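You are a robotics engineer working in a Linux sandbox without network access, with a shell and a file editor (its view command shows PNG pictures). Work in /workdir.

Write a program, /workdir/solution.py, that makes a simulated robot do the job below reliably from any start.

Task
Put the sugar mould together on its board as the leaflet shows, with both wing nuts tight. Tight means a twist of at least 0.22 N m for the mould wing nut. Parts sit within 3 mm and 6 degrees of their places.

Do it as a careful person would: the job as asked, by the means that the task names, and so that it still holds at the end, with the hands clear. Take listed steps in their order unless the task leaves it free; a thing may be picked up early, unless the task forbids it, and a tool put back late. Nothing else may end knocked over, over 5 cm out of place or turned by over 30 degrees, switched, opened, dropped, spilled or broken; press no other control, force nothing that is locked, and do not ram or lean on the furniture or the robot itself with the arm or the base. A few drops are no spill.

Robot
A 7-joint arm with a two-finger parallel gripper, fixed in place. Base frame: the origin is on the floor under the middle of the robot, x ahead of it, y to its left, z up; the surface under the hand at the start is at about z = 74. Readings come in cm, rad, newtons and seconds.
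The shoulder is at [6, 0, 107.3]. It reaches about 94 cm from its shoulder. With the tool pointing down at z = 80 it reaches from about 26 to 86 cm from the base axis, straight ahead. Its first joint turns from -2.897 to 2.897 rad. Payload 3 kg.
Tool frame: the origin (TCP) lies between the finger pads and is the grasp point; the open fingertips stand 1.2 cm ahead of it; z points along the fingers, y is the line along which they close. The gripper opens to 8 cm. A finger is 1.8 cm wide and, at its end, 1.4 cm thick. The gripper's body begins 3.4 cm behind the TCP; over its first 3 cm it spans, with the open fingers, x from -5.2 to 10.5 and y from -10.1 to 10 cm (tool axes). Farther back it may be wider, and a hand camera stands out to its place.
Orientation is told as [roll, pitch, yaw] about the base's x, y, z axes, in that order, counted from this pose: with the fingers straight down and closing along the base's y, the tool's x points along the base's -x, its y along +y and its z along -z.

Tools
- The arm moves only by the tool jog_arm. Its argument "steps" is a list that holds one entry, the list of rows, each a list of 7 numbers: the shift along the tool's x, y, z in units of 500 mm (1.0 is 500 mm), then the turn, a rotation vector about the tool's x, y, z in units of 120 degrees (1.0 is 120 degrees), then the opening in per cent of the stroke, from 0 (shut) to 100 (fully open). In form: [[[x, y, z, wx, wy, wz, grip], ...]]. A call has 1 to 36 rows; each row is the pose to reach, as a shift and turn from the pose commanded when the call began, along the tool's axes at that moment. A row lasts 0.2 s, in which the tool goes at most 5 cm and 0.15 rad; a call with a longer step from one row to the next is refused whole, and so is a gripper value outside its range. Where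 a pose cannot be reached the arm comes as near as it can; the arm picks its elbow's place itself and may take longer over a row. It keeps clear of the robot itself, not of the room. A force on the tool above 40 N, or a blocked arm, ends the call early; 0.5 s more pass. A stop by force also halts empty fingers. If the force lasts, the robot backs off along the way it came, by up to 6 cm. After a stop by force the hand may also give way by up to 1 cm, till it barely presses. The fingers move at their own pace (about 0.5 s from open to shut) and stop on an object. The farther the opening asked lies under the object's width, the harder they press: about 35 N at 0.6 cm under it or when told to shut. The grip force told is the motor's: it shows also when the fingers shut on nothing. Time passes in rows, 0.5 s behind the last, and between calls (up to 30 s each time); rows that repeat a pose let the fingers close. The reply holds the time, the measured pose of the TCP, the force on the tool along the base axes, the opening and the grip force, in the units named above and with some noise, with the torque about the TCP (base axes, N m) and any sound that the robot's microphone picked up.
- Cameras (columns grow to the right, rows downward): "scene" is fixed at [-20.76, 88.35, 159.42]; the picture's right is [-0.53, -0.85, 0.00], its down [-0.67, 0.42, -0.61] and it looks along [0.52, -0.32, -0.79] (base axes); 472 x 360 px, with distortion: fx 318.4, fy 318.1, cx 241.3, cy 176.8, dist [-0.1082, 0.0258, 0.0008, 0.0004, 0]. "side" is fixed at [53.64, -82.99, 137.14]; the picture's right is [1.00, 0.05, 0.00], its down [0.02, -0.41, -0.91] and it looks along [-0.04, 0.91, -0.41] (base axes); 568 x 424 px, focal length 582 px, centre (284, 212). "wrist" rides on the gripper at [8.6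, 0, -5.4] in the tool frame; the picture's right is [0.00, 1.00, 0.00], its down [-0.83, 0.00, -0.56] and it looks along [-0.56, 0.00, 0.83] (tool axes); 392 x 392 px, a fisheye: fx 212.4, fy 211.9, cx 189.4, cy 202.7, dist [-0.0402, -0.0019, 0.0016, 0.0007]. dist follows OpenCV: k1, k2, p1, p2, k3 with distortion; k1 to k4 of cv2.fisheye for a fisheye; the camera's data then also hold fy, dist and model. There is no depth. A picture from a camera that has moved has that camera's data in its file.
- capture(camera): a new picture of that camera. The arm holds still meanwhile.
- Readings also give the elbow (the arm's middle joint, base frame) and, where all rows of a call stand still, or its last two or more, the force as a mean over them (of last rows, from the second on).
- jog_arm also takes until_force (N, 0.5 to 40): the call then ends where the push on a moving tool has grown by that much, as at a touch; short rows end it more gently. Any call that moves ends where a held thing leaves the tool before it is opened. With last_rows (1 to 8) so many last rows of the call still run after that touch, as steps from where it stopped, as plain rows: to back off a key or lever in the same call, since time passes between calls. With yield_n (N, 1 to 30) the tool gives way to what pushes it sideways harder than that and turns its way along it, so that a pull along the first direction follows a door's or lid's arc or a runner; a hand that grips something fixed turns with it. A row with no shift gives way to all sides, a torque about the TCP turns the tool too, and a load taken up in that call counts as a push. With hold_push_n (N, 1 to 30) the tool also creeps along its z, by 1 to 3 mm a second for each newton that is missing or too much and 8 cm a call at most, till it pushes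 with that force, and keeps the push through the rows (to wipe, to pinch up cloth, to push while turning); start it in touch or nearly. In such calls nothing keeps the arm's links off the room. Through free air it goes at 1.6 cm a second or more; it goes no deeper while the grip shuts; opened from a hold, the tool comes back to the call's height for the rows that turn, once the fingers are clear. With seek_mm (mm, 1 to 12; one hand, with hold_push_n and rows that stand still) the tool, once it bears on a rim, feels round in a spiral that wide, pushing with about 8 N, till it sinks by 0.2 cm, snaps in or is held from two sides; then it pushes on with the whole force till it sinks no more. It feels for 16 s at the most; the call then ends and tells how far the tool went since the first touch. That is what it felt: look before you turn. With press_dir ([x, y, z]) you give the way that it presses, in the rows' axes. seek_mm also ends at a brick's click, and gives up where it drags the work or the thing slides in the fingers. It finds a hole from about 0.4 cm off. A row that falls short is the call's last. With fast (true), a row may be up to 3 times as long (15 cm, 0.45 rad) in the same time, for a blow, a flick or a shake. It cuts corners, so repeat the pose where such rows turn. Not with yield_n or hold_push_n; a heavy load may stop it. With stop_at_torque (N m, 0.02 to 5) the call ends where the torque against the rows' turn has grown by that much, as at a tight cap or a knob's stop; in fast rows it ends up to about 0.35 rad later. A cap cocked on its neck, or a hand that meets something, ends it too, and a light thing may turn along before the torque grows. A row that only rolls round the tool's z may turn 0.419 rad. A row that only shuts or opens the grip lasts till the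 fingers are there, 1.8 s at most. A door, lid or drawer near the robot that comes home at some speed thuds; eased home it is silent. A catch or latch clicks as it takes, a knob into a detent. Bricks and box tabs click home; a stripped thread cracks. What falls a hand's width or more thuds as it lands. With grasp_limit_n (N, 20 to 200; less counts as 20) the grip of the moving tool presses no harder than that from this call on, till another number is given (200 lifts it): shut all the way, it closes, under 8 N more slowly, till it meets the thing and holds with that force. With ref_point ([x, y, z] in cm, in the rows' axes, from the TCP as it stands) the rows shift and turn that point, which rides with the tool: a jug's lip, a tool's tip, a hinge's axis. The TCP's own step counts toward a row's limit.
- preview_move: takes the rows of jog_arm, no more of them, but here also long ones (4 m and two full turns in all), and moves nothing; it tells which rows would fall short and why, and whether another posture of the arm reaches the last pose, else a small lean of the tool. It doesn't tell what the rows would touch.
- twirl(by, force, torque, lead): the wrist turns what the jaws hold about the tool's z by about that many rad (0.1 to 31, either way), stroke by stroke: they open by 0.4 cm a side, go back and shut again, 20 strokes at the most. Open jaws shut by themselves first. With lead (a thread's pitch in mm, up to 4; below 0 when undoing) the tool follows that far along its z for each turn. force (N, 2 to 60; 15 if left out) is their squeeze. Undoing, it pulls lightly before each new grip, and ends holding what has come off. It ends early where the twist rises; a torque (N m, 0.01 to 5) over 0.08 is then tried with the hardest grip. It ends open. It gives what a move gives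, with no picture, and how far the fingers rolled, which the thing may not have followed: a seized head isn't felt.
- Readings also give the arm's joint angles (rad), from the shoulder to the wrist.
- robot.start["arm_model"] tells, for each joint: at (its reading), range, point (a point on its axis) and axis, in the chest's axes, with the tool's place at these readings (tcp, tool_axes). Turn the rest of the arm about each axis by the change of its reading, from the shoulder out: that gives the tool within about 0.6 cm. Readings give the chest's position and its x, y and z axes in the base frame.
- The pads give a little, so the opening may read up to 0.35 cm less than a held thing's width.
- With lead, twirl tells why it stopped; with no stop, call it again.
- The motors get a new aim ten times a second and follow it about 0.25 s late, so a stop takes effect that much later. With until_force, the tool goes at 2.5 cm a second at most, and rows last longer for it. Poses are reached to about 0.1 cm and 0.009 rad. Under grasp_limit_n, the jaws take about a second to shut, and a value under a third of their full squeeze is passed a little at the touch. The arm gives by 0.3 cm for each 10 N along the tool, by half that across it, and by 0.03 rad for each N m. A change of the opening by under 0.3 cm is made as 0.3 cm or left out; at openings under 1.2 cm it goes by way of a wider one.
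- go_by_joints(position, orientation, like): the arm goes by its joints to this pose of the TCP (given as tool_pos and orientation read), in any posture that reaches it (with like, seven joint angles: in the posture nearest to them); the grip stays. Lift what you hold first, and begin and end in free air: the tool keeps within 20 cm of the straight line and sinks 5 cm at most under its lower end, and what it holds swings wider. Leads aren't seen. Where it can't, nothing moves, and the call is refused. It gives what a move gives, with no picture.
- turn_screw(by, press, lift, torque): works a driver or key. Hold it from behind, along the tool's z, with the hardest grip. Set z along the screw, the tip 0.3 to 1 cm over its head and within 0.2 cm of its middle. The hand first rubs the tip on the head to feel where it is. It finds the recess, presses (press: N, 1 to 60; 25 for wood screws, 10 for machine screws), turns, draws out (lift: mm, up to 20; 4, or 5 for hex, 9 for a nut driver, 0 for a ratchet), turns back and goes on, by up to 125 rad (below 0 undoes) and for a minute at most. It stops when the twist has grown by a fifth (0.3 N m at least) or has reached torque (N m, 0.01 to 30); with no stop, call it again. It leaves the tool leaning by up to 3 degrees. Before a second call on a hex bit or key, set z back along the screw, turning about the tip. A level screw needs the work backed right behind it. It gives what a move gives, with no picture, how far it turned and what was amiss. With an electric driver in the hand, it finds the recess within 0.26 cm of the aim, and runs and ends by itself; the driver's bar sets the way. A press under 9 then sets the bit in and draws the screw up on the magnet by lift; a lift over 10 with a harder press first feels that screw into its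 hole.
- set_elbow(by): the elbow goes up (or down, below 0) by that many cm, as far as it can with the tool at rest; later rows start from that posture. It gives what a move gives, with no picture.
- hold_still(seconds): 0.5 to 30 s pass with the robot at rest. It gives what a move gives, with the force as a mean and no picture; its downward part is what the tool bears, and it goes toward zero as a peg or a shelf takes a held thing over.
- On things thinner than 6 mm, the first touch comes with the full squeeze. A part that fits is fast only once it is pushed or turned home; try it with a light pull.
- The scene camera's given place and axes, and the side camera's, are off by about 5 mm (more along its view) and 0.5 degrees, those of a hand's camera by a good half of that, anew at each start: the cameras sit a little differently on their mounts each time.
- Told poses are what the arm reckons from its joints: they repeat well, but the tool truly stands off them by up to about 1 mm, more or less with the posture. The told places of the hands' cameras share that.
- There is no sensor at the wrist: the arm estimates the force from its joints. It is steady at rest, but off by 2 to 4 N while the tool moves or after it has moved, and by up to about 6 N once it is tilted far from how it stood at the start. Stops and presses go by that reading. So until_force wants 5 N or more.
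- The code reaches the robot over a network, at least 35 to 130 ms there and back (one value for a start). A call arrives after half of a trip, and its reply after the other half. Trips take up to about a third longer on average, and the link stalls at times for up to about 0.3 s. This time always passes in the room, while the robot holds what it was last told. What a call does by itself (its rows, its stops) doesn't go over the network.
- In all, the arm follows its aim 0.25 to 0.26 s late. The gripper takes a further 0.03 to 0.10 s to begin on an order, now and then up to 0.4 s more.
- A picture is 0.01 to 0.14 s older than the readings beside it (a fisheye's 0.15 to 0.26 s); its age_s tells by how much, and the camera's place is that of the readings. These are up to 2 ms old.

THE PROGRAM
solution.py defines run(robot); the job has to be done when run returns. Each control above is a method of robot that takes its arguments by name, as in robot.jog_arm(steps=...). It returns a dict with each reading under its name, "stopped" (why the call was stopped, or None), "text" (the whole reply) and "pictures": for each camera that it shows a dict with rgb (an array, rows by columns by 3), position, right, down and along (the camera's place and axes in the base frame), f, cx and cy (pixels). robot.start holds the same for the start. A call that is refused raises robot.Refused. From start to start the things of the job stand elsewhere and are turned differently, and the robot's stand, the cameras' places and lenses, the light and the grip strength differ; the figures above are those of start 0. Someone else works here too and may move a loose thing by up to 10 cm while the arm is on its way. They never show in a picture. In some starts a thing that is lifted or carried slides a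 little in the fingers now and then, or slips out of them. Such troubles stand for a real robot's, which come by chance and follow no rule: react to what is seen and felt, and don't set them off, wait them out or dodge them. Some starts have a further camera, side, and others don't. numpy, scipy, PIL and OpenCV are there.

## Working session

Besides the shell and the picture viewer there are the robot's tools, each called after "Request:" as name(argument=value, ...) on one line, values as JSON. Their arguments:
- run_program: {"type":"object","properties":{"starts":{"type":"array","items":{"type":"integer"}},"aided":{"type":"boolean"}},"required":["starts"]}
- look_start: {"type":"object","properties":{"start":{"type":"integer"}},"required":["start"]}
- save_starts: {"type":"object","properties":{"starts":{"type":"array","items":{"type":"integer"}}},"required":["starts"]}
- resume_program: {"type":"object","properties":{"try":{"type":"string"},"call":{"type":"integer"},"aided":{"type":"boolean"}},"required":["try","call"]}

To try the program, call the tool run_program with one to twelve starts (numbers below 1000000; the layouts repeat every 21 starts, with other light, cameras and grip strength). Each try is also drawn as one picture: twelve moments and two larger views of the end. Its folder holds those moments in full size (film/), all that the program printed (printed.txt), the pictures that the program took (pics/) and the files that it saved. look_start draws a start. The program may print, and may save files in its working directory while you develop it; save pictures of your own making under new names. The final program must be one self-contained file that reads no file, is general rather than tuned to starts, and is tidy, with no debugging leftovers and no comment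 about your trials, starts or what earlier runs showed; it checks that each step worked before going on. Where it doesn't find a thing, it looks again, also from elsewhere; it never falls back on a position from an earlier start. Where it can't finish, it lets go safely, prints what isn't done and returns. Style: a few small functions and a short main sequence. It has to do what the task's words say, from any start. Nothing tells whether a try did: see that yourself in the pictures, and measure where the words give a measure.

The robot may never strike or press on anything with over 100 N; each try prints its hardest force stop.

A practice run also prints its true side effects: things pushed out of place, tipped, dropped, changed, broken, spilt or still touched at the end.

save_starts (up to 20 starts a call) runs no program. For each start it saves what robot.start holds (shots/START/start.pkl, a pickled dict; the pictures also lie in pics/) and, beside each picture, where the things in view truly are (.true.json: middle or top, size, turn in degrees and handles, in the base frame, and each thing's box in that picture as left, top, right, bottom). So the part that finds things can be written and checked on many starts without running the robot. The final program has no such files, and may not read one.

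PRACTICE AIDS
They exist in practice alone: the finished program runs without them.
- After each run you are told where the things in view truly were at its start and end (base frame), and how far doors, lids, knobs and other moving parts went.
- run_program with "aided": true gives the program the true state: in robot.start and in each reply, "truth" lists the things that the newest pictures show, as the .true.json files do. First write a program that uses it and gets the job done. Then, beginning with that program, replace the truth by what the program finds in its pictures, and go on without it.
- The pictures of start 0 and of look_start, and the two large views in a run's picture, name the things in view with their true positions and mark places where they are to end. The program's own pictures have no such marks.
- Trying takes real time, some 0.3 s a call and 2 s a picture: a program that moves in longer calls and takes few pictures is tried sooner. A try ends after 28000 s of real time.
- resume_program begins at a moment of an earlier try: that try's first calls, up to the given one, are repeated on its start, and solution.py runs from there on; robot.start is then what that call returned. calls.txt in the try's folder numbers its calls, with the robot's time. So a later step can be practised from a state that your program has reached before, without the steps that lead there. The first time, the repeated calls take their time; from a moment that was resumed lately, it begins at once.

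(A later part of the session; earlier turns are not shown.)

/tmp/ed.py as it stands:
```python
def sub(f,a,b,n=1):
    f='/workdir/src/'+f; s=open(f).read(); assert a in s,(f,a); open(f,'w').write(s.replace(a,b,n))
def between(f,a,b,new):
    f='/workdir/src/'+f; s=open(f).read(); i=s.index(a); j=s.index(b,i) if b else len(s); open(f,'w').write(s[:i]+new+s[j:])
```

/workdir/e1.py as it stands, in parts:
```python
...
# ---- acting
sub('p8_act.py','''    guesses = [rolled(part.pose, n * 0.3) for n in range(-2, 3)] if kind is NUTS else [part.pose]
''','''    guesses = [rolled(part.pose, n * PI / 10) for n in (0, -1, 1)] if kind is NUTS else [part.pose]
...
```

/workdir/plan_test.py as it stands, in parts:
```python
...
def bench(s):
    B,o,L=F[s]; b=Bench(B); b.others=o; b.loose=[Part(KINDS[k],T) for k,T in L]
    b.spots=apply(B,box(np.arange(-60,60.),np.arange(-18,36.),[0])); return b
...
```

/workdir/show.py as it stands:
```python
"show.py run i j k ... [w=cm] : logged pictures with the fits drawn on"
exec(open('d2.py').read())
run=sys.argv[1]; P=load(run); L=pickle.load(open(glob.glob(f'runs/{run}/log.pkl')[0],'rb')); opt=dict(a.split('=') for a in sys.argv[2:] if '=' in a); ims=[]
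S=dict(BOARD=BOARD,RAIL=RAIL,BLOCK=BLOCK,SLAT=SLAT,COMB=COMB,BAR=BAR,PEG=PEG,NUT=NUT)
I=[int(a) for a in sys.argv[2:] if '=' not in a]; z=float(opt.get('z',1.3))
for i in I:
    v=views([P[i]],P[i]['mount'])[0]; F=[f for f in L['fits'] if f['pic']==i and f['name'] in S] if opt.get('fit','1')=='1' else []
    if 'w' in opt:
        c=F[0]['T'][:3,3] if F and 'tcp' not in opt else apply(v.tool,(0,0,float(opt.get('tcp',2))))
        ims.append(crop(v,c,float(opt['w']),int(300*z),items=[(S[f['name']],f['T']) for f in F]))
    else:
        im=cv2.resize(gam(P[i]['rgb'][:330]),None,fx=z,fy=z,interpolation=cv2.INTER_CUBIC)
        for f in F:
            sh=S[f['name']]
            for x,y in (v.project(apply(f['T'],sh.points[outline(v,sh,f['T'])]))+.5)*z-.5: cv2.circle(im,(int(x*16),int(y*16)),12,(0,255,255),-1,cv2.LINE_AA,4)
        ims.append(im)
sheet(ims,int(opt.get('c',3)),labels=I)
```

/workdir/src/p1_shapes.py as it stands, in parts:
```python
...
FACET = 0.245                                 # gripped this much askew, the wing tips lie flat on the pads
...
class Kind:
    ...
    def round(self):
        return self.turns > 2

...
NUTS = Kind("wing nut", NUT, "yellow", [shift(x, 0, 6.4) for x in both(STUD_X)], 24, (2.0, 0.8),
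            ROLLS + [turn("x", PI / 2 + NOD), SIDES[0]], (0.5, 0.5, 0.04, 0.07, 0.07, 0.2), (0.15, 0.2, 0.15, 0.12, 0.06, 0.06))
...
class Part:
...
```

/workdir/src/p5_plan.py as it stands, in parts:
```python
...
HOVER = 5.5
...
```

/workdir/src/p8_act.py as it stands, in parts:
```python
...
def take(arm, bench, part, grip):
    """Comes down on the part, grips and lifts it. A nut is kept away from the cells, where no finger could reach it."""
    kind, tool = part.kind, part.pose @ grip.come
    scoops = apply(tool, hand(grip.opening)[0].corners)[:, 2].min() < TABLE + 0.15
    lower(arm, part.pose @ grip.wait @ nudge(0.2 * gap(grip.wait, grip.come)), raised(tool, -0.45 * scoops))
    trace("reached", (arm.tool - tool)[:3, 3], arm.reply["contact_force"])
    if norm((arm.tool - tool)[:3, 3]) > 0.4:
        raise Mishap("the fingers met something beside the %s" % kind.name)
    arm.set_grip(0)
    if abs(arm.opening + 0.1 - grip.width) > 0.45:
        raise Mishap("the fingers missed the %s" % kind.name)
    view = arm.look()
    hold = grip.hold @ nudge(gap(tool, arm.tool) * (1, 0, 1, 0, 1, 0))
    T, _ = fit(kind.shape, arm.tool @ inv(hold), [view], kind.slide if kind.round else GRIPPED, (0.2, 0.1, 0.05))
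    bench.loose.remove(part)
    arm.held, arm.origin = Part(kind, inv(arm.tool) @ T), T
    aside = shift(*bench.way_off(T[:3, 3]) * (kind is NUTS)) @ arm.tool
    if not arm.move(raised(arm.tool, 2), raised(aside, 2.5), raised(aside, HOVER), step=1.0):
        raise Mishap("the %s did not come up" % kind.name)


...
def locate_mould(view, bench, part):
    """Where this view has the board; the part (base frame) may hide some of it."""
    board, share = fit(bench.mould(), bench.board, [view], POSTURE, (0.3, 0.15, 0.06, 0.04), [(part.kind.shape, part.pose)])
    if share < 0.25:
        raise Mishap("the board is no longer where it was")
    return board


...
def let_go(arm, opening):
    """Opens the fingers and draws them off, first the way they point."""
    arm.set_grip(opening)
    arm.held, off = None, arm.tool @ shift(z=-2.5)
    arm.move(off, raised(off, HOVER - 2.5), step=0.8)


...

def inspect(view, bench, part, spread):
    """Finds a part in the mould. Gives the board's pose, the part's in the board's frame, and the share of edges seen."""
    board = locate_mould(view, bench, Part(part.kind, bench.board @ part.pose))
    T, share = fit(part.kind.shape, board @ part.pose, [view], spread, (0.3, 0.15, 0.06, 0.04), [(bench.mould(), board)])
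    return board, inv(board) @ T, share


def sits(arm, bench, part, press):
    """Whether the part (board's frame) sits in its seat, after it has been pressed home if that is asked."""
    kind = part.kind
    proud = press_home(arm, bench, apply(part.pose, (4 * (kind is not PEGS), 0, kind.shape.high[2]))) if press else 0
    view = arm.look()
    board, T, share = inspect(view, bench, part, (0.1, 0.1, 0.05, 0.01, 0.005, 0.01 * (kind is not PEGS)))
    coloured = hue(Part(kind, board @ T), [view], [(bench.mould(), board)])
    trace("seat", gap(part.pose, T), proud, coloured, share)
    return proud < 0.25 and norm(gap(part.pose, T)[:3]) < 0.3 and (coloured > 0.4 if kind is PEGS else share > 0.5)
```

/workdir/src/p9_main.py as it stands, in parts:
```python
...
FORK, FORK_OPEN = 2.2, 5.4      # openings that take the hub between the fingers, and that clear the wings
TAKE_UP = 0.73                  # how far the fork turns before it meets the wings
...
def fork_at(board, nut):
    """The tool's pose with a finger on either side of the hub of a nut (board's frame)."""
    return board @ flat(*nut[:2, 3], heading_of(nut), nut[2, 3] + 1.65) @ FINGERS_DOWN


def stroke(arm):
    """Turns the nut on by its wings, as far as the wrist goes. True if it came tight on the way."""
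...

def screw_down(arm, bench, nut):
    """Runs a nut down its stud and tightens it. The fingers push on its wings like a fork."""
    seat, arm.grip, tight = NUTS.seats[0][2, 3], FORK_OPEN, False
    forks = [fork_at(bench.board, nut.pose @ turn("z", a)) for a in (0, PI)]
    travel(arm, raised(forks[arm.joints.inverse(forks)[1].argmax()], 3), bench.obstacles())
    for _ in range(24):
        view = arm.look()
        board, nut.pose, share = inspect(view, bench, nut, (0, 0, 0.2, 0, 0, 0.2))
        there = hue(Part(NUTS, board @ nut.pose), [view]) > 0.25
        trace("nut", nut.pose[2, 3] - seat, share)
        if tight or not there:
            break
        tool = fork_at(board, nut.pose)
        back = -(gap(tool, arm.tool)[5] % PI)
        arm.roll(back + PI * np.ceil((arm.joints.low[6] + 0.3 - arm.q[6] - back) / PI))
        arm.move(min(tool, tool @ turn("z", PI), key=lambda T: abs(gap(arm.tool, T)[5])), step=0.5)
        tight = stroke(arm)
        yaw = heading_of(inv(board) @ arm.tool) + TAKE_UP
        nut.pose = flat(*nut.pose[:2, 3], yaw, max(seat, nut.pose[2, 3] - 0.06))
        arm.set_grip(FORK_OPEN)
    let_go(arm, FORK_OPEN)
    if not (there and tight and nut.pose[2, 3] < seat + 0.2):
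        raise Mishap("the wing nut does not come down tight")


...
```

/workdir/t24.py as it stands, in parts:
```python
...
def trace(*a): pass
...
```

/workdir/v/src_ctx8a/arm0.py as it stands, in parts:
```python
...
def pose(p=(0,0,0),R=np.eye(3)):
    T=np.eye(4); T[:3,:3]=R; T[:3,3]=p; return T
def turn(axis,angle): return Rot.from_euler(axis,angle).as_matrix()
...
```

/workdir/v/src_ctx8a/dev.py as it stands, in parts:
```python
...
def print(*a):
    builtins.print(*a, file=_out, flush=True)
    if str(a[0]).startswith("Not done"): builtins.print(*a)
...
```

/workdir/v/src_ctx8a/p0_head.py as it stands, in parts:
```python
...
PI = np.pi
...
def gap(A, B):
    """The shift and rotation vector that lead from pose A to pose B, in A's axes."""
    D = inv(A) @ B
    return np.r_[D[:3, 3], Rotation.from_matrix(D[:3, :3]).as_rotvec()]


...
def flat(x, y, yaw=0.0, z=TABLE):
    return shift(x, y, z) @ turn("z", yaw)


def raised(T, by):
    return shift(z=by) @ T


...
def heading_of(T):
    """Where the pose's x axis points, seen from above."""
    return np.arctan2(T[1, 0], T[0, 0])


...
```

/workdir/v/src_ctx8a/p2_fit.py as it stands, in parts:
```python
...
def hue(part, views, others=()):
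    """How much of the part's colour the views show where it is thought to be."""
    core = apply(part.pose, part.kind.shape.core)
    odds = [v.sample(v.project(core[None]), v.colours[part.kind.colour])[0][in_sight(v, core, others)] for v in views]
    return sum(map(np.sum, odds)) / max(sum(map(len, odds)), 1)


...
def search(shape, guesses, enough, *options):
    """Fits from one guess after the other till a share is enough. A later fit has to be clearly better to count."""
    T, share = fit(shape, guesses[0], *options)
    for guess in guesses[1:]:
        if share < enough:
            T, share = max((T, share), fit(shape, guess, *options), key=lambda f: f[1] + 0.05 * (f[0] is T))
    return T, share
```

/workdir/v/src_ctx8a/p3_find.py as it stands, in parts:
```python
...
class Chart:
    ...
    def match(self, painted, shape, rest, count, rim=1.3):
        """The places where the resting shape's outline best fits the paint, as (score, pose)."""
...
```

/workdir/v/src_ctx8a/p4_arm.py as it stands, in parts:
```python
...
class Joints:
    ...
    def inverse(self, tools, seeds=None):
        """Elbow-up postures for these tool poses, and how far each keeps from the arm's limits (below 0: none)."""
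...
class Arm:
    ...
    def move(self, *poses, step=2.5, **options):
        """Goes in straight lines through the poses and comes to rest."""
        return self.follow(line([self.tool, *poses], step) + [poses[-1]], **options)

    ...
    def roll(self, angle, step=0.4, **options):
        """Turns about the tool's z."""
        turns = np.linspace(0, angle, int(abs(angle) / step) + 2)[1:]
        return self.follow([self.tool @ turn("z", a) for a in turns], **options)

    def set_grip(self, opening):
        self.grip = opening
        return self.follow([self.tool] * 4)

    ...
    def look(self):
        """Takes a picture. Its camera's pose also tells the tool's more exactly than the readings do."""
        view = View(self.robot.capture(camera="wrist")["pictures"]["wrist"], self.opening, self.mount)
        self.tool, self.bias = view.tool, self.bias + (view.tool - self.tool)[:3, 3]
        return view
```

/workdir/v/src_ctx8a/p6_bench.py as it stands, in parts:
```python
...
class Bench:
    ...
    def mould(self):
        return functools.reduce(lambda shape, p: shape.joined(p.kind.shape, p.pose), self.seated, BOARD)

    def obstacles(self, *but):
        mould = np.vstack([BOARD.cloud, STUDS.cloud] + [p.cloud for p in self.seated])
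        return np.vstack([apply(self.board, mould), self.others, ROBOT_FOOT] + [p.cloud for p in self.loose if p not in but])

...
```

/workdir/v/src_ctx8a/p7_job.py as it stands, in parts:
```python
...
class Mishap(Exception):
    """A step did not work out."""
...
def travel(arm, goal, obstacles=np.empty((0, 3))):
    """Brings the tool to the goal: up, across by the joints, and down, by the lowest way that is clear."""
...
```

```bash
cd /workdir; python - <<'E'
import glob,re
for f in sorted(glob.glob('runs/04[5-9]*/log.txt')+glob.glob('runs/05*/log.txt')):
    L=open(f).read().split('\n'); out=[]
    for i,l in enumerate(L):
        if not re.match(r'wing nut cost .* direct',l): continue
        j=i+1
        while j<len(L) and not re.match(r'\w+ \w+ cost|MISHAP',L[j]): j+=1
        seg=L[i:j]; s=''
        for x in seg:
            if x.startswith('    down'): s+=' d%s'%x.split()[1]
            if x.startswith('    felt'): s+=' f%s'%x.split()[1]
            m=re.search(r'first touch: \[(.*?)\]',x)
            if m: a=[float(v) for v in m[1].split(',')]; s+=' (%.2f %.2f)'%((a[0]**2+a[1]**2)**.5,a[2])
        n=[x.split()[1] for x in seg if x.startswith('    nut')]
        if s: out.append(s+' n%d:%s'%(len(n),n[0] if n else ''))
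    print(f[5:17],' |'.join(out))
E
```

```text
045_start84/  d0.05 n14:0.78 | d-0.06 n15:0.77
045_start85/  d-0.16 n14:0.69 | d0.03 n16:0.81
045_start86/  d0.21 (0.09 -0.20) f-0.04 n15:0.76 | d-0.02 n15:0.79
045_start87/ 
045_start88/  d0.13 (0.15 -0.18) f-0.02 n14:0.74
045_start89/  d0.18 (0.20 -0.21) f0.06 n15:0.74 | d0.02 n15:0.73
045_start90/  d-0.03 n15:0.81 | d-0.14 n15:0.73
045_start91/  d0.13 (0.14 -0.20) f-0.09 n14:0.68 | d0.12 (0.03 -0.02) f0.14 n14:0.78
045_start92/  d0.15 (0.88 -0.40) f-0.30 n14:0.87 | d0.03 n14:0.74
045_start93/  d0.20 (0.31 -0.17) f-0.03 n14:0.81 | d-0.12 n15:0.77
046_start88/ 
047_start87/ 
048_start87/  d0.22 (0.73 -0.11) f0.13 n15:0.81 | d0.12 (0.07 -0.16) f-0.09 n14:0.81
049_start100  d0.01 n15:0.69 | d-0.03 n14:0.73
049_start101  d0.16 (0.14 -0.21) f-0.05 n14:0.75 | d0.75 (0.53 -0.63) f0.13 n14:0.80
049_start102 
049_start103  d0.13 (0.06 -0.23) f-0.07 n14:0.69 | d-0.01 n14:0.84
049_start94/  d0.15 (0.02 -0.02) f0.16 n15:0.79 | d0.03 n14:0.70
049_start95/  d-0.04 n15:0.70 | d0.13 (0.29 -0.20) f-0.04 n15:0.78
049_start96/  d0.16 (0.07 -0.26) f-0.04 n14:0.73 | d0.16 (0.19 -0.21) f-0.07 n14:0.83
049_start97/  d0.19 (0.11 -0.46) f-0.13 n14:0.67 | d0.04 n14:0.74
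049_start98/  d0.16 (0.26 -0.17) f-0.05 n15:0.77 | d-0.02 n15:0.78
049_start99/  d0.18 (0.01 -0.01) f0.22 n14:0.71 | d-0.01 n14:0.78
050_start102 
051_start102  d0.34 (0.06 -0.26) f-0.05 n15:0.74 | d0.48 (0.12 -0.01) f0.46 (0.04 0.04) f0.52 (0.71 -0.03) f0.50 n0: | d0.21 (0.08 -0.19) f0.06 n14:0.78
052_start105  d0.16 (0.01 0.00) f0.17 n15:0.78 | d0.17 (0.10 -0.23) f-0.04 n14:0.74
052_start106  d0.16 (0.01 0.00) f0.18 n14:0.69 | d-0.05 n13:0.82
052_start107  d0.14 (0.19 -0.13) f-0.04 n14:0.80 | d0.06 n15:0.81
052_start108  d0.09 (0.02 0.00) f0.06 n14:0.72 | d-0.07 n15:0.76
052_start109  d0.05 n14:0.77 | d0.17 (0.07 -0.01) f0.16 n14:0.75
052_start110  d0.11 (0.77 -0.55) f-0.54 n14:0.73 | d0.10 (0.04 -0.16) f-0.12 n14:0.84
052_start111  d0.15 (0.57 -0.27) f-0.08 n15:0.83 | d-0.06 n14:0.72
052_start112  d0.12 (0.11 -0.16) f-0.08 n15:0.69 | d-0.07 n15:0.84
052_start113  d0.12 (0.41 -0.66) f-0.12 n14:0.64 | d-0.02 n14:0.79
052_start114  d0.15 (0.12 -0.16) f-0.04 n14:0.80 | d0.11 (0.31 -0.78) f-0.69 n24:0.78
```

```bash
cd /workdir && grep -c heard runs/052_start114/log.txt; grep heard runs/052_start114/log.txt | cut -c1-200; grep -n "wing nut cost" runs/052_start114/log.txt | cut -c1-150; python show.py 052_start114 165 166 167 175 190 206 230 380 fit=0 c=4 w=7 tcp=2 z=1.2
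```

```text
0
309:wing nut cost 0.3 t 1019.7 direct w 4.1 5.6 [-0.04  0.88  1.8 ] [ 0.16 -0.76 -0.62] call 629
376:wing nut cost 2.0 t 1279.5 RELAY w 1.45 4.2 [0.03 0.9  0.7 ] [ 0.36 -0.93 -0.  ] call 762
397:wing nut cost 0.3 t 1344.1 direct w 4.1 5.6 [-0.05  0.44  1.44] [-0.16 -0.76 -0.62] call 784
885:wing nut cost 0.3 t 3911.1 direct w 4.1 5.6 [0.05 0.44 1.44] [ 0.16 -0.76 -0.62] call 2040
895:wing nut cost 0.5 t 4016.8 direct w 4.1 5.6 [0.06 0.41 1.39] [ 0.13 -0.84 -0.53] call 2102
902:wing nut cost 1.4 t 4054.5 direct w 4.1 5.6 [0.1  0.27 1.25] [ 0.04 -0.99 -0.14] call 2107
```

View /workdir/v/a.jpg

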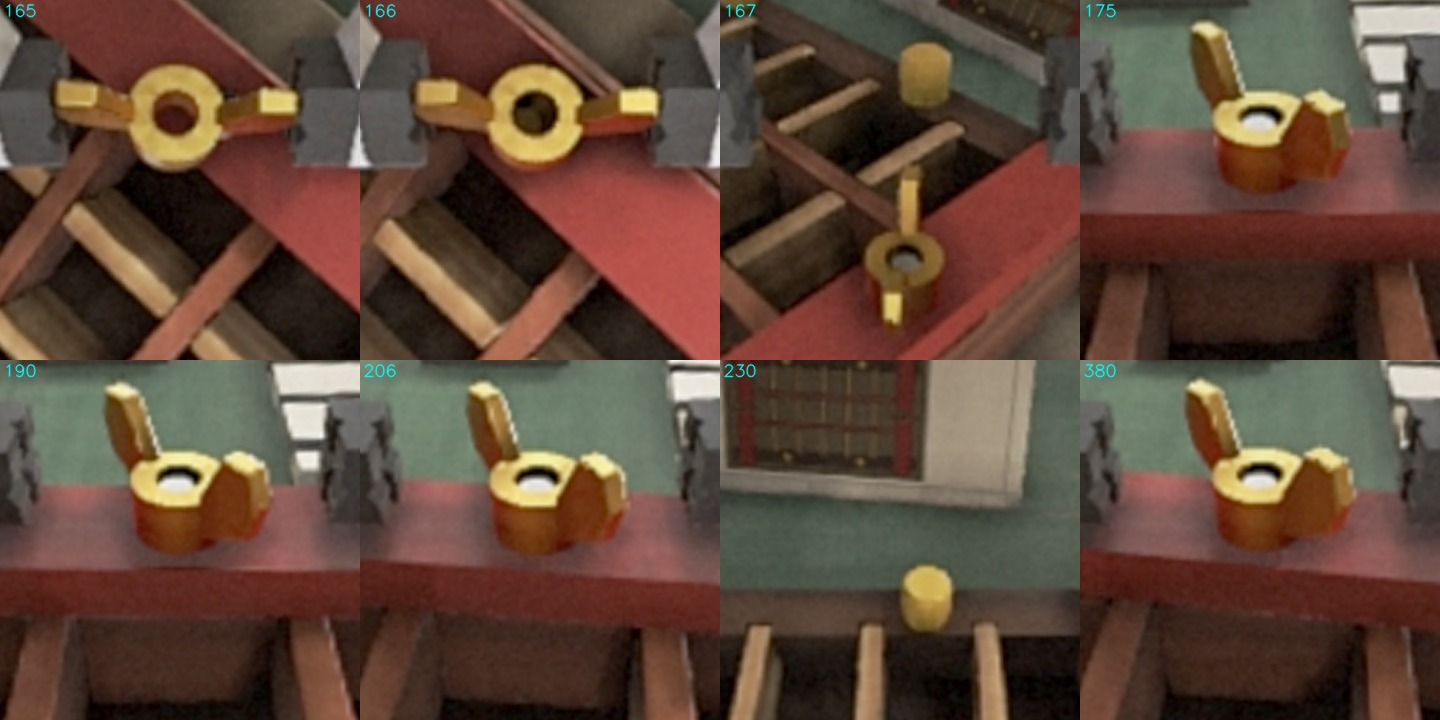

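```bash
cd /workdir && python - <<'E'
exec(open('ed.py').read())
between('p8_act.py','def screw_down',None,'''def wind_back(arm, tool):
    """Turns the wrist back as far as it goes, to this pose of the open fingers or to that turned half round."""
    back = -(gap(tool, arm.tool)[5] % PI)
    arm.roll(back + PI * np.ceil((arm.joints.low[6] + 0.3 - arm.q[6] - back) / PI))
    arm.move(min(tool, tool @ turn("z", PI), key=lambda T: abs(gap(arm.tool, T)[5])), step=0.5)


def start_thread(arm, board, nut):
    """Lifts a nut that has slipped down its stud without taking the thread, and sets it on the thread's start again."""
    wind_back(arm, fork_at(board, nut.pose @ turn("z", PI / 2 + FACET)))
    arm.set_grip(0)
    start = raised(arm.tool, NUTS.stops[-1])
    if arm.move(raised(start, 0.3), step=0.1, until_force=9):
        arm.move(raised(start, -0.15), step=0.05, until_force=7)
    arm.set_grip(FORK_OPEN)


def screw_down(arm, bench, nut):
    """Runs a nut down its stud and tightens it. The fingers push on its wings like a fork."""
    seat, arm.grip, tight, idle = NUTS.seats[0][2, 3], FORK_OPEN, False, 0
    forks = [fork_at(bench.board, nut.pose @ turn("z", a)) for a in (0, PI)]
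    travel(arm, raised(forks[arm.joints.inverse(forks)[1].argmax()], 3), bench.obstacles())
    for _ in range(40):
        view = arm.look()
        guesses = [nut.pose] + [flat(*nut.pose[:2, 3], heading_of(nut.pose), seat + h) for h in (0, NUTS.stops[-1])]
        board, nut.pose, _ = inspect(view, bench, NUTS, guesses, (0, 0, 0.2, 0, 0, 0.2))
        there, down = hue(Part(NUTS, board @ nut.pose), [view]) > 0.25, nut.pose[2, 3] < seat + 0.2
        trace("nut", nut.pose[2, 3] - seat, idle)
        if tight or not there:
            break
        idle = idle + 1 if down else 0
        if idle > 7:
            start_thread(arm, board, nut)
            idle = 0
        wind_back(arm, fork_at(board, nut.pose))
        tight = stroke(arm)
        yaw = heading_of(inv(board) @ arm.tool) + TAKE_UP
        nut.pose = flat(*nut.pose[:2, 3], yaw, max(seat, nut.pose[2, 3] - 0.06))
        arm.set_grip(FORK_OPEN)
    let_go(arm, FORK_OPEN)
    if not (there and tight and down):
        raise Mishap("the wing nut does not come down tight")
''')
between('p8_act.py','def inspect','def sits','''def inspect(view, bench, kind, guesses, spread):
    """Finds a part in the mould. Gives the board's pose, the part's in the board's frame, and the share of edges seen."""
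    board = locate_mould(view, bench, Part(kind, bench.board @ guesses[0]))
    T, share = search(kind.shape, board @ guesses, 0.5, [view], spread, (0.3, 0.15, 0.06, 0.04), [(bench.mould(), board)])
    return board, inv(board) @ T, share


''')
sub('p8_act.py','inspect(view, bench, part, (0.1,','inspect(view, bench, kind, [part.pose], (0.1,')
sub('p8_act.py','''    if not arm.move(raised(arm.tool, 2), raised(aside, 2.5), raised(aside, HOVER), step=1.0):
''','''    arm.move(raised(arm.tool, 2), raised(aside, 2.5), raised(aside, HOVER), step=1.0)
    if arm.reply["stopped"]:
''')
E
for x in 110:56 108:109 105:386; do s=${x%:*}; n=${x#*:}; echo == $s; sed -n $((n-5)),$((n))p runs/052_start$s/log.txt | cut -c1-200; done; echo; sed -n 98,112p runs/052_start105/log.txt | cut -c1-200; echo;  sed -n 266,292p runs/052_start107/log.txt | grep -v check_hold | cut -c1-220; python - <<'E'
import glob,re
mx=[]
for f in sorted(glob.glob('runs/04[5-9]*/log.txt')+glob.glob('runs/05*/log.txt')):
    h=[]
    for l in open(f):
        if l.startswith('    nut'): h.append(float(l.split()[1]))
        elif h and re.match(r'\w+ \w+ cost|MISHAP|The mould',l): mx.append(sum(x<0.2 for x in h[:-1])); h=[]
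print(sorted(mx))
E
```

```text
== 110
    seat [ 0.04 -0.    0.    0.09  0.11 -0.  ] 0.12 1.00 0.70
locking peg cost 0.8 t 244.0 direct w 1.8 3.3 [-0.    0.65  0.74] [ 0.   -0.9  -0.43] call 166
    #35 approach PEG 0.66 [ 0.08  0.02 -0.02] [-5 -3 -1]
    !! t=258.6 stopped in row 6: the force on the tool changed by as much as was aske [] [0.2, -1.8, 0.9] 3.3
    reached [0.05 0.06 4.29] [0.2, -1.8, 0.9]
MISHAP the fingers met something beside the locking peg 258.6 [58.14 43.02 80.02] 3.3 call 172
== 108
    seat [ 0.01 -0.04  0.   -0.37  0.18 -0.  ] 0.13 1.00 0.70
locking peg cost 1.7 t 400.1 direct w 1.8 3.3 [-0.    0.54  0.91] [ 0. -1. -0.] call 256
    #56 approach PEG 0.80 [-0.    0.02 -0.04] [-1 -2  0]
    !! t=408.7 stopped in row 15: the force on the tool changed by as much as was ask [] [-0.1, -0.6, 3.3] 3.3
    reached [0.05 0.05 0.94] [-0.1, -0.6, 3.3]
MISHAP the fingers met something beside the locking peg 408.7 [47.95 26.28 76.5 ] 3.3 call 261
== 105
    #157 approach NUT 0.27 [-0.08 -0.13 -0.21] [-3  6 -6]
    #157 approach NUT 0.37 [-0.33 -0.15 -0.03] [ 5 23 -9]
    #157 approach NUT 0.33 [-0.26 -0.12 -0.32] [ 40  97 -79]
    !! t=1401.4 None ['out of reach, approached as far as the arm can: row 8 (row 8: the arm is stretched; short by 0.5 cm and 0.0 rad)'] [-0.6, -0.7, 0.8] 4.2
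    reached [-0.06  0.2   3.26] [-0.6, -0.7, 0.8]
MISHAP the fingers met something beside the wing nut 1401.4 [35.03 82.6  79.09] 4.2 call 808

    #51 check_hold NUT 0.50 [-0.01  0.05  0.03] [-67   9 -14]
    #51 check_hold NUT 0.33 [0.02 0.07 0.01] [-71   4  -3]
    #51 check_hold NUT 0.28 [ 0.01  0.05 -0.06] [-8 -4 -4]
    #51 check_hold NUT 0.45 [0.   0.05 0.02] [19 -1 -8]
    #51 check_hold NUT 0.36 [-0.    0.    0.03] [ -4  16 -25]
    #51 check_hold NUT 0.32 [-0.   -0.01  0.  ] [0 0 0]
locking peg cost 2.0 t 467.6 SLIDE w 0 0 [0.18 2.26 1.26] [ 0.48 -0.87 -0.1 ] call 278
    #52 approach PEG 0.72 [-0.07  0.02 -0.16] [-7 -9 -1]
    !! t=510.0 stopped in row 11: the force on the tool changed by as much as was ask [] [-1.3, -0.7, 1.5] 0.0
    slid [1.1, 0.3, 0.7] [-2.84 -0.22 -0.32] [-2.86 -0.22  0.  ]
    stock locking peg [49.83 12.18  0.7 ] up [-0.    0.99  0.11]
locking peg cost 1.5 t 567.5 RELAY w 6.0 7.4 [ 0.39  0.75 -1.32] [ 0.35 -0.93 -0.1 ] call 338
    #66 approach PEG 0.86 [ 0.04  0.01 -0.12] [ -4 -11  -2]
    reached [ 0.12 -0.08 -0.01] [-5.7, -2.8, 12.4]
    #67 take PEG 0.83 [-0.05  0.07 -0.13] [8 1 0]

MISHAP the clamp bar did not come up 844.7 [35.85 25.34 81.24] 0.0 call 514
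    stock clamp bar [ 12.39 -13.91   1.05] up [-0.  0.  1.]
    stock clamp bar [-14.23 -20.69   0.99] up [-0.  0. -1.]
clamp bar cost 2.8 t 905.5 direct w 2.6 3.4 [ 5.  -0.   2.4] [-0.39  0.   -0.92] call 569
    #123 approach BAR 0.92 [-0.01 -0.   -0.02] [ 0 -2 -2]
    reached [0.03 0.03 0.01] [2.2, 0.1, -0.6]
    #124 take BAR 0.89 [ 0.01 -0.03 -0.  ] [ 1  1 -2]
    #125 locate_mould MOULD 0.77 [ 0.03 -0.   -0.01] [-1  2  0]
    #126 locate_mould MOULD 0.76 [ 0.04 -0.01  0.  ] [-1  2 -1]
    down 0.02 [-0.02  0.07  0.02 -4.04 -7.95 -2.07]
    #127 locate_mould MOULD 0.81 [0.04 0.03 0.02] [0 2 2]
    #127 inspect BAR 0.97 [0.05 0.07 0.01] [-3 -1 -5]
    seat [ 0.05  0.07  0.01 -3.11 -1.07 -4.54] 0.00 0.88 0.97
clamp bar cost 1.0 t 968.9 RELAY w 2.6 4.1 [2.5 0.  0.7] [0. 0. 1.] call 589
    #128 approach BAR 0.98 [-0.06  0.01 -0.  ] [ 0  1 -1]
    !! t=988.8 stopped in row 18: the force on the tool passed its limit at 40 N (the [] [2.6, 3.0, 0.2] 4.04
    reached [ 0.03 -0.03  0.09] [2.6, 3.0, 0.2]
    #129 take BAR 0.93 [-0.01  0.04 -0.01] [-1  0  3]
clamp bar cost 0.3 t 1011.5 direct w 2.6 4.1 [0.  0.  2.1] [ 0.  0. -1.] call 609
    #131 approach BAR 1.00 [-0.01 -0.09 -0.15] [-1 -1 -1]
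    reached [0.01 0.01 0.03] [1.2, -0.4, -1.9]
[2, 2, 3, 3, 3, 3, 3, 3, 3, 3, 3, 3, 3, 4, 4, 4, 4, 4, 4, 4, 4, 4, 4, 4, 4, 4, 4, 4, 4, 4, 4, 4, 4, 4, 4, 4, 4, 4, 5, 5, 5, 5, 5, 5, 5, 5, 5, 5, 5, 5, 5, 5, 5, 5, 6, 6, 16, 23, 23, 23, 23, 23]Traceback (most recent call last):
  File "<stdin>", line 2, in <module>
  File "<string>", line 4, in between
ValueError: substring not found
```

```bash
cd /workdir && wc -l src/*.py && grep -n "def " src/p9_main.py src/p8_act.py && cat mk.sh ed.py
```

```text
    38 src/arm0.py
    27 src/board0.py
    78 src/dev.py
    53 src/geo.py
   102 src/p0_head.py
   221 src/p1_shapes.py
   175 src/p2_fit.py
    73 src/p3_find.py
   111 src/p4_arm.py
   236 src/p5_plan.py
   122 src/p6_bench.py
   111 src/p7_job.py
   206 src/p8_act.py
   146 src/p9_main.py
    17 src/x1.py
    20 src/x2.py
     8 src/x3.py
    34 src/x4.py
    14 src/x5.py
    35 src/x6.py
    33 src/x7.py
    36 src/x8.py
    22 src/x9.py
    11 src/xr.py
    11 src/xs.py
  1940 total
src/p9_main.py:10:def fork_at(board, nut):
src/p9_main.py:15:def stroke(arm):
src/p9_main.py:28:def screw_down(arm, bench, nut):
src/p9_main.py:55:def best_turn(arm, bench, goal):
src/p9_main.py:65:def fetch(arm, bench, kind, seat):
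src/p9_main.py:84:def install(arm, bench, kind, seat):
src/p9_main.py:99:def free_hand(arm, bench):
src/p9_main.py:113:def fill(arm, bench, kind, seat):
src/p9_main.py:129:def assemble(arm, bench):
src/p9_main.py:136:def run(robot):
src/p8_act.py:9:def lower(arm, *poses, force=9):
src/p8_act.py:17:def sight_closely(view, bench, part):
src/p8_act.py:32:def approach(arm, bench, part, grip):
src/p8_act.py:49:def take(arm, bench, part, grip):
src/p8_act.py:70:def check_hold(arm):
src/p8_act.py:84:def locate_mould(view, bench, part):
src/p8_act.py:92:def feel_in(arm, width=3):
src/p8_act.py:98:def line_up(arm, bench, seat, height):
src/p8_act.py:112:def sink(arm, bench, seat, stop, next_stop):
src/p8_act.py:117:    def above():
src/p8_act.py:133:def set_in(arm, bench, seat):
src/p8_act.py:147:def let_go(arm, opening):
src/p8_act.py:154:def set_down(arm, bench, place, opening):
src/p8_act.py:168:def slide(arm, part, touch, goal):
src/p8_act.py:180:def press_home(arm, bench, top):
src/p8_act.py:191:def inspect(view, bench, part, spread):
src/p8_act.py:198:def sits(arm, bench, part, press):
#!/bin/sh
cat src/p[0-9]*.py "$@" > solution.py
def sub(f,a,b,n=1):
    f='/workdir/src/'+f; s=open(f).read(); assert a in s,(f,a); open(f,'w').write(s.replace(a,b,n))
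def between(f,a,b,new):
    f='/workdir/src/'+f; s=open(f).read(); i=s.index(a); j=s.index(b,i) if b else len(s); open(f,'w').write(s[:i]+new+s[j:])
```

```bash
cd /workdir && cat src/p8_act.py
```

```text
# ---------------------------------------------------------------- handling parts

GRIPPED = (0.06, 0.04, 0.02, 0.006, 0.002, 0.006)       # how far a part may lie off the pose that the grip gave it
POSTURE = (0.15, 0.15, 0.06, 0.002, 0.002, 0.005)       # how far the mould may seem to shift with the arm's posture


def lower(arm, *poses, force=9):
    """Comes down through the poses, the last bit very gently. False if something was in the way."""
    *_, before, end = arm.tool, *poses
    way = gap(end, before)
    nearly = end @ nudge(way * min(1, 0.9 / (norm(way[:3]) + 1e-6)))
    return arm.follow(line([arm.tool, *poses[:-1], nearly], 0.4) + line([nearly, end], 0.13) + [end], until_force=force)


def sight_closely(view, bench, part):
    """Where the view has a loose part, or None if it isn't about where it was."""
    kind, was = part.kind, part.pose
    others = [(p.kind.shape, p.pose) for p in bench.loose if p is not part] + [(bench.mould(), bench.board)]
    guesses, slack = part.settlings(), np.array(kind.slack)
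    if not kind.round and stands(was):
        slack[3:5] = 0.02
    elif not kind.round:
        guesses += [was @ shift(x) for along in np.arange(1.5, 10, 1.5) for x in both(along)]
    reaches = (0.8, 0.4, 0.15, 0.06) if was[2, 3] < TABLE + 5 else (0.3, 0.15, 0.06)
    T, share = search(kind.shape, guesses, 0.65, [view], slack, reaches, others, GROUND, True)
    enough = 0.3 if kind.round and hue(Part(kind, T), [view], others) > 0.4 else 0.45
    return T if share > enough and norm(gap(was, T)[:3]) < 1.3 else None


def approach(arm, bench, part, grip):
    """Waits over the part and looks at it from close by. False if it lies so differently that the grip won't do.

    A part that is not seen from there is trusted only once a new survey has found it in the same place.
    """
    was, arm.grip = part.pose, grip.opening
    travel(arm, was @ grip.wait, bench.obstacles())
    T = sight_closely(arm.look(), bench, part)
    if T is not None:
        part.pose = T
    elif all(norm(was[:3, 3] - place) > 0.7 for place in bench.doubted):
        bench.doubted.append(was[:3, 3])
        raise Mishap("the %s is no longer where it was" % part.kind.name)
    moved = gap(was, part.pose)
    return norm(moved[:3]) < 0.6 and norm(moved[3:]) < 0.15


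def take(arm, bench, part, grip):
    """Comes down on the part, grips and lifts it. A nut is kept away from the cells, where no finger could reach it."""
    kind, tool = part.kind, part.pose @ grip.come
    scoops = apply(tool, hand(grip.opening)[0].corners)[:, 2].min() < TABLE + 0.15
    lower(arm, part.pose @ grip.wait @ nudge(0.2 * gap(grip.wait, grip.come)), raised(tool, -0.45 * scoops))
    trace("reached", (arm.tool - tool)[:3, 3], arm.reply["contact_force"])
    if norm((arm.tool - tool)[:3, 3]) > 0.4:
        raise Mishap("the fingers met something beside the %s" % kind.name)
    arm.set_grip(0)
    if abs(arm.opening + 0.1 - grip.width) > 0.45:
        raise Mishap("the fingers missed the %s" % kind.name)
    view = arm.look()
    hold = grip.hold @ nudge(gap(tool, arm.tool) * (1, 0, 1, 0, 1, 0))
    T, _ = fit(kind.shape, arm.tool @ inv(hold), [view], kind.slide if kind.round else GRIPPED, (0.2, 0.1, 0.05))
    bench.loose.remove(part)
    arm.held, arm.origin = Part(kind, inv(arm.tool) @ T), T
    aside = shift(*bench.way_off(T[:3, 3]) * (kind is NUTS)) @ arm.tool
    if not arm.move(raised(arm.tool, 2), raised(aside, 2.5), raised(aside, HOVER), step=1.0):
        raise Mishap("the %s did not come up" % kind.name)


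def check_hold(arm):
    """Looks how the part lies in the fingers, for it may have slid. Gives the view."""
    view, held = arm.look(), arm.held
    kind, T = held.kind, view.tool @ held.pose
    if arm.opening < 0.3:
        raise Mishap("the %s slipped out of the fingers" % kind.name)
    scatter = np.random.default_rng(0).normal(0, 1.5, (10 if kind.round else 4, 6))
    guesses = [T] + [T @ nudge(six * kind.slide) for six in scatter]
    slid, slid_share = search(kind.shape, guesses, 0.55, [view], kind.slide, (0.5, 0.3, 0.3, 0.15, 0.06, 0.04))
    firm, share = fit(kind.shape, T, [view], GRIPPED, (0.2, 0.1, 0.05))
    held.pose = inv(view.tool) @ (slid if kind.round or slid_share > share + 0.12 else firm)
    return view


def locate_mould(view, bench, part):
    """Where this view has the board; the part (base frame) may hide some of it."""
    board, share = fit(bench.mould(), bench.board, [view], POSTURE, (0.3, 0.15, 0.06, 0.04), [(part.kind.shape, part.pose)])
    if share < 0.25:
        raise Mishap("the board is no longer where it was")
    return board


def feel_in(arm, width=3):
    """Presses lightly and feels round till the held part sinks."""
    down = arm.tool[:3, :3].T @ (0, 0, -1)
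    arm.follow([arm.tool] * 2, hold_push_n=8, seek_mm=width, press_dir=down.tolist())


def line_up(arm, bench, seat, height):
    """Brings the held part to this height over its seat (board's frame). Gives the seat as seen from there."""
    held = arm.held
    for _ in range(4):
        view = check_hold(arm)
        seen = locate_mould(view, bench, Part(held.kind, arm.tool @ held.pose)) @ seat
        goal, foot = raised(seen, height) @ inv(held.pose), apply(held.pose @ inv(seen), Part(held.kind, seen).foot)
        miss = apply(goal, foot) - apply(arm.tool, foot)
        if norm(miss[:2]) < 0.05 and abs(miss[2]) < 0.5 and norm(gap(goal, arm.tool)[3:]) < 0.012:
            break
        arm.settle(goal, foot)
    return seen


def sink(arm, bench, seat, stop, next_stop):
    """Lines the held part up at one stop and lowers it to the next. If it gets stuck it is lifted out again: False."""
    held, kind = arm.held, arm.held.kind
    seen = line_up(arm, bench, seat, stop)

    def above():
        return (arm.tool @ held.pose - seen)[2, 3] - next_stop

    lower(arm, raised(arm.tool, -above() - 0.15 * (next_stop == kind.stops[-1])))
    trace("down", above(), gap(raised(seen, next_stop), arm.tool @ held.pose))
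    for enough in {PEGS: (), NUTS: (0.06, 0.25, 0.25)}.get(kind, (0.25,) * 3):
        if above() > enough:
            feel_in(arm)
            check_hold(arm)
            trace("felt", above(), gap(raised(seen, next_stop), arm.tool @ held.pose))
    if above() > 0.3:
        arm.move(raised(arm.tool, kind.stops[0] - next_stop - above()), step=0.5)
        return False
    return True


def set_in(arm, bench, seat):
    """Lowers the held part into its seat (board's frame).

    A peg that misses its hole is tried again to either side, in the direction that the camera judges worst.
    """
    held, stops = arm.held, arm.held.kind.stops
    travel(arm, bench.board @ raised(seat, stops[0] + 2) @ inv(held.pose), bench.obstacles())
    across = unit(np.cross((inv(bench.board) @ arm.tool)[:3, 1], (0, 0, 1)))
    for aside in (0, 0.35, -0.35) if held.kind is PEGS else [0]:
        if all(sink(arm, bench, shift(*aside * across) @ seat, *pair) for pair in zip(stops, stops[1:])):
            return
    raise Mishap("the %s would not go in" % held.kind.name)


def let_go(arm, opening):
    """Opens the fingers and draws them off, first the way they point."""
    arm.set_grip(opening)
    arm.held, off = None, arm.tool @ shift(z=-2.5)
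    arm.move(off, raised(off, HOVER - 2.5), step=0.8)


def set_down(arm, bench, place, opening):
    """Lays the held part down at this pose. A thin part that is to stand on its end goes into a notch of the mould."""
    held = arm.held
    if held.kind.thin and stands(place):
        set_in(arm, bench, inv(bench.board) @ place)
    else:
        travel(arm, raised(place, 2) @ inv(held.pose), bench.obstacles())
        check_hold(arm)
        arm.settle(raised(place, 1) @ inv(held.pose), held.pose[:3, 3])
        lower(arm, raised(arm.tool, -1.12), force=7)
    bench.loose.append(Part(held.kind, shift(*(arm.tool @ held.pose - place)[:2, 3]) @ place))
    let_go(arm, opening)


def slide(arm, part, touch, goal):
    """Presses the shut fingers on the part and slides it to the goal."""
    tool = part.pose @ touch.come
    if lower(arm, raised(tool, 0.6), force=7):
        arm.move(raised(tool, -1.0), step=0.13, until_force=7)
    pressing = raised(arm.tool, -0.25)
    arm.move(pressing, shift(*(goal - part.pose)[:2, 3]) @ pressing, step=0.4, until_force=22)
    trace("slid", arm.reply["contact_force"], (arm.tool - tool)[:3, 3], (goal - part.pose)[:3, 3])
    arm.move(raised(arm.tool, HOVER), step=1.0)
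    part.pose = goal


def press_home(arm, bench, top):
    """Pushes down on this point (board's frame) with the shut fingers. Gives how far above it they were stopped."""
    top, arm.grip = apply(bench.board, top), 0.0
    tool = flat(*top[:2], bearing(top), top[2] + 1.2) @ FINGERS_DOWN
    travel(arm, raised(tool, 4.5), bench.obstacles())
    lower(arm, raised(tool, -0.25), force=25)
    proud = arm.tool[2, 3] - tool[2, 3]
    arm.move(raised(tool, 4))
    return proud


def inspect(view, bench, part, spread):
    """Finds a part in the mould. Gives the board's pose, the part's in the board's frame, and the share of edges seen."""
    board = locate_mould(view, bench, Part(part.kind, bench.board @ part.pose))
    T, share = fit(part.kind.shape, board @ part.pose, [view], spread, (0.3, 0.15, 0.06, 0.04), [(bench.mould(), board)])
    return board, inv(board) @ T, share


def sits(arm, bench, part, press):
    """Whether the part (board's frame) sits in its seat, after it has been pressed home if that is asked."""
    kind = part.kind
    proud = press_home(arm, bench, apply(part.pose, (4 * (kind is not PEGS), 0, kind.shape.high[2]))) if press else 0
    view = arm.look()
    board, T, share = inspect(view, bench, part, (0.1, 0.1, 0.05, 0.01, 0.005, 0.01 * (kind is not PEGS)))
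    coloured = hue(Part(kind, board @ T), [view], [(bench.mould(), board)])
    trace("seat", gap(part.pose, T), proud, coloured, share)
    return proud < 0.25 and norm(gap(part.pose, T)[:3]) < 0.3 and (coloured > 0.4 if kind is PEGS else share > 0.5)
```

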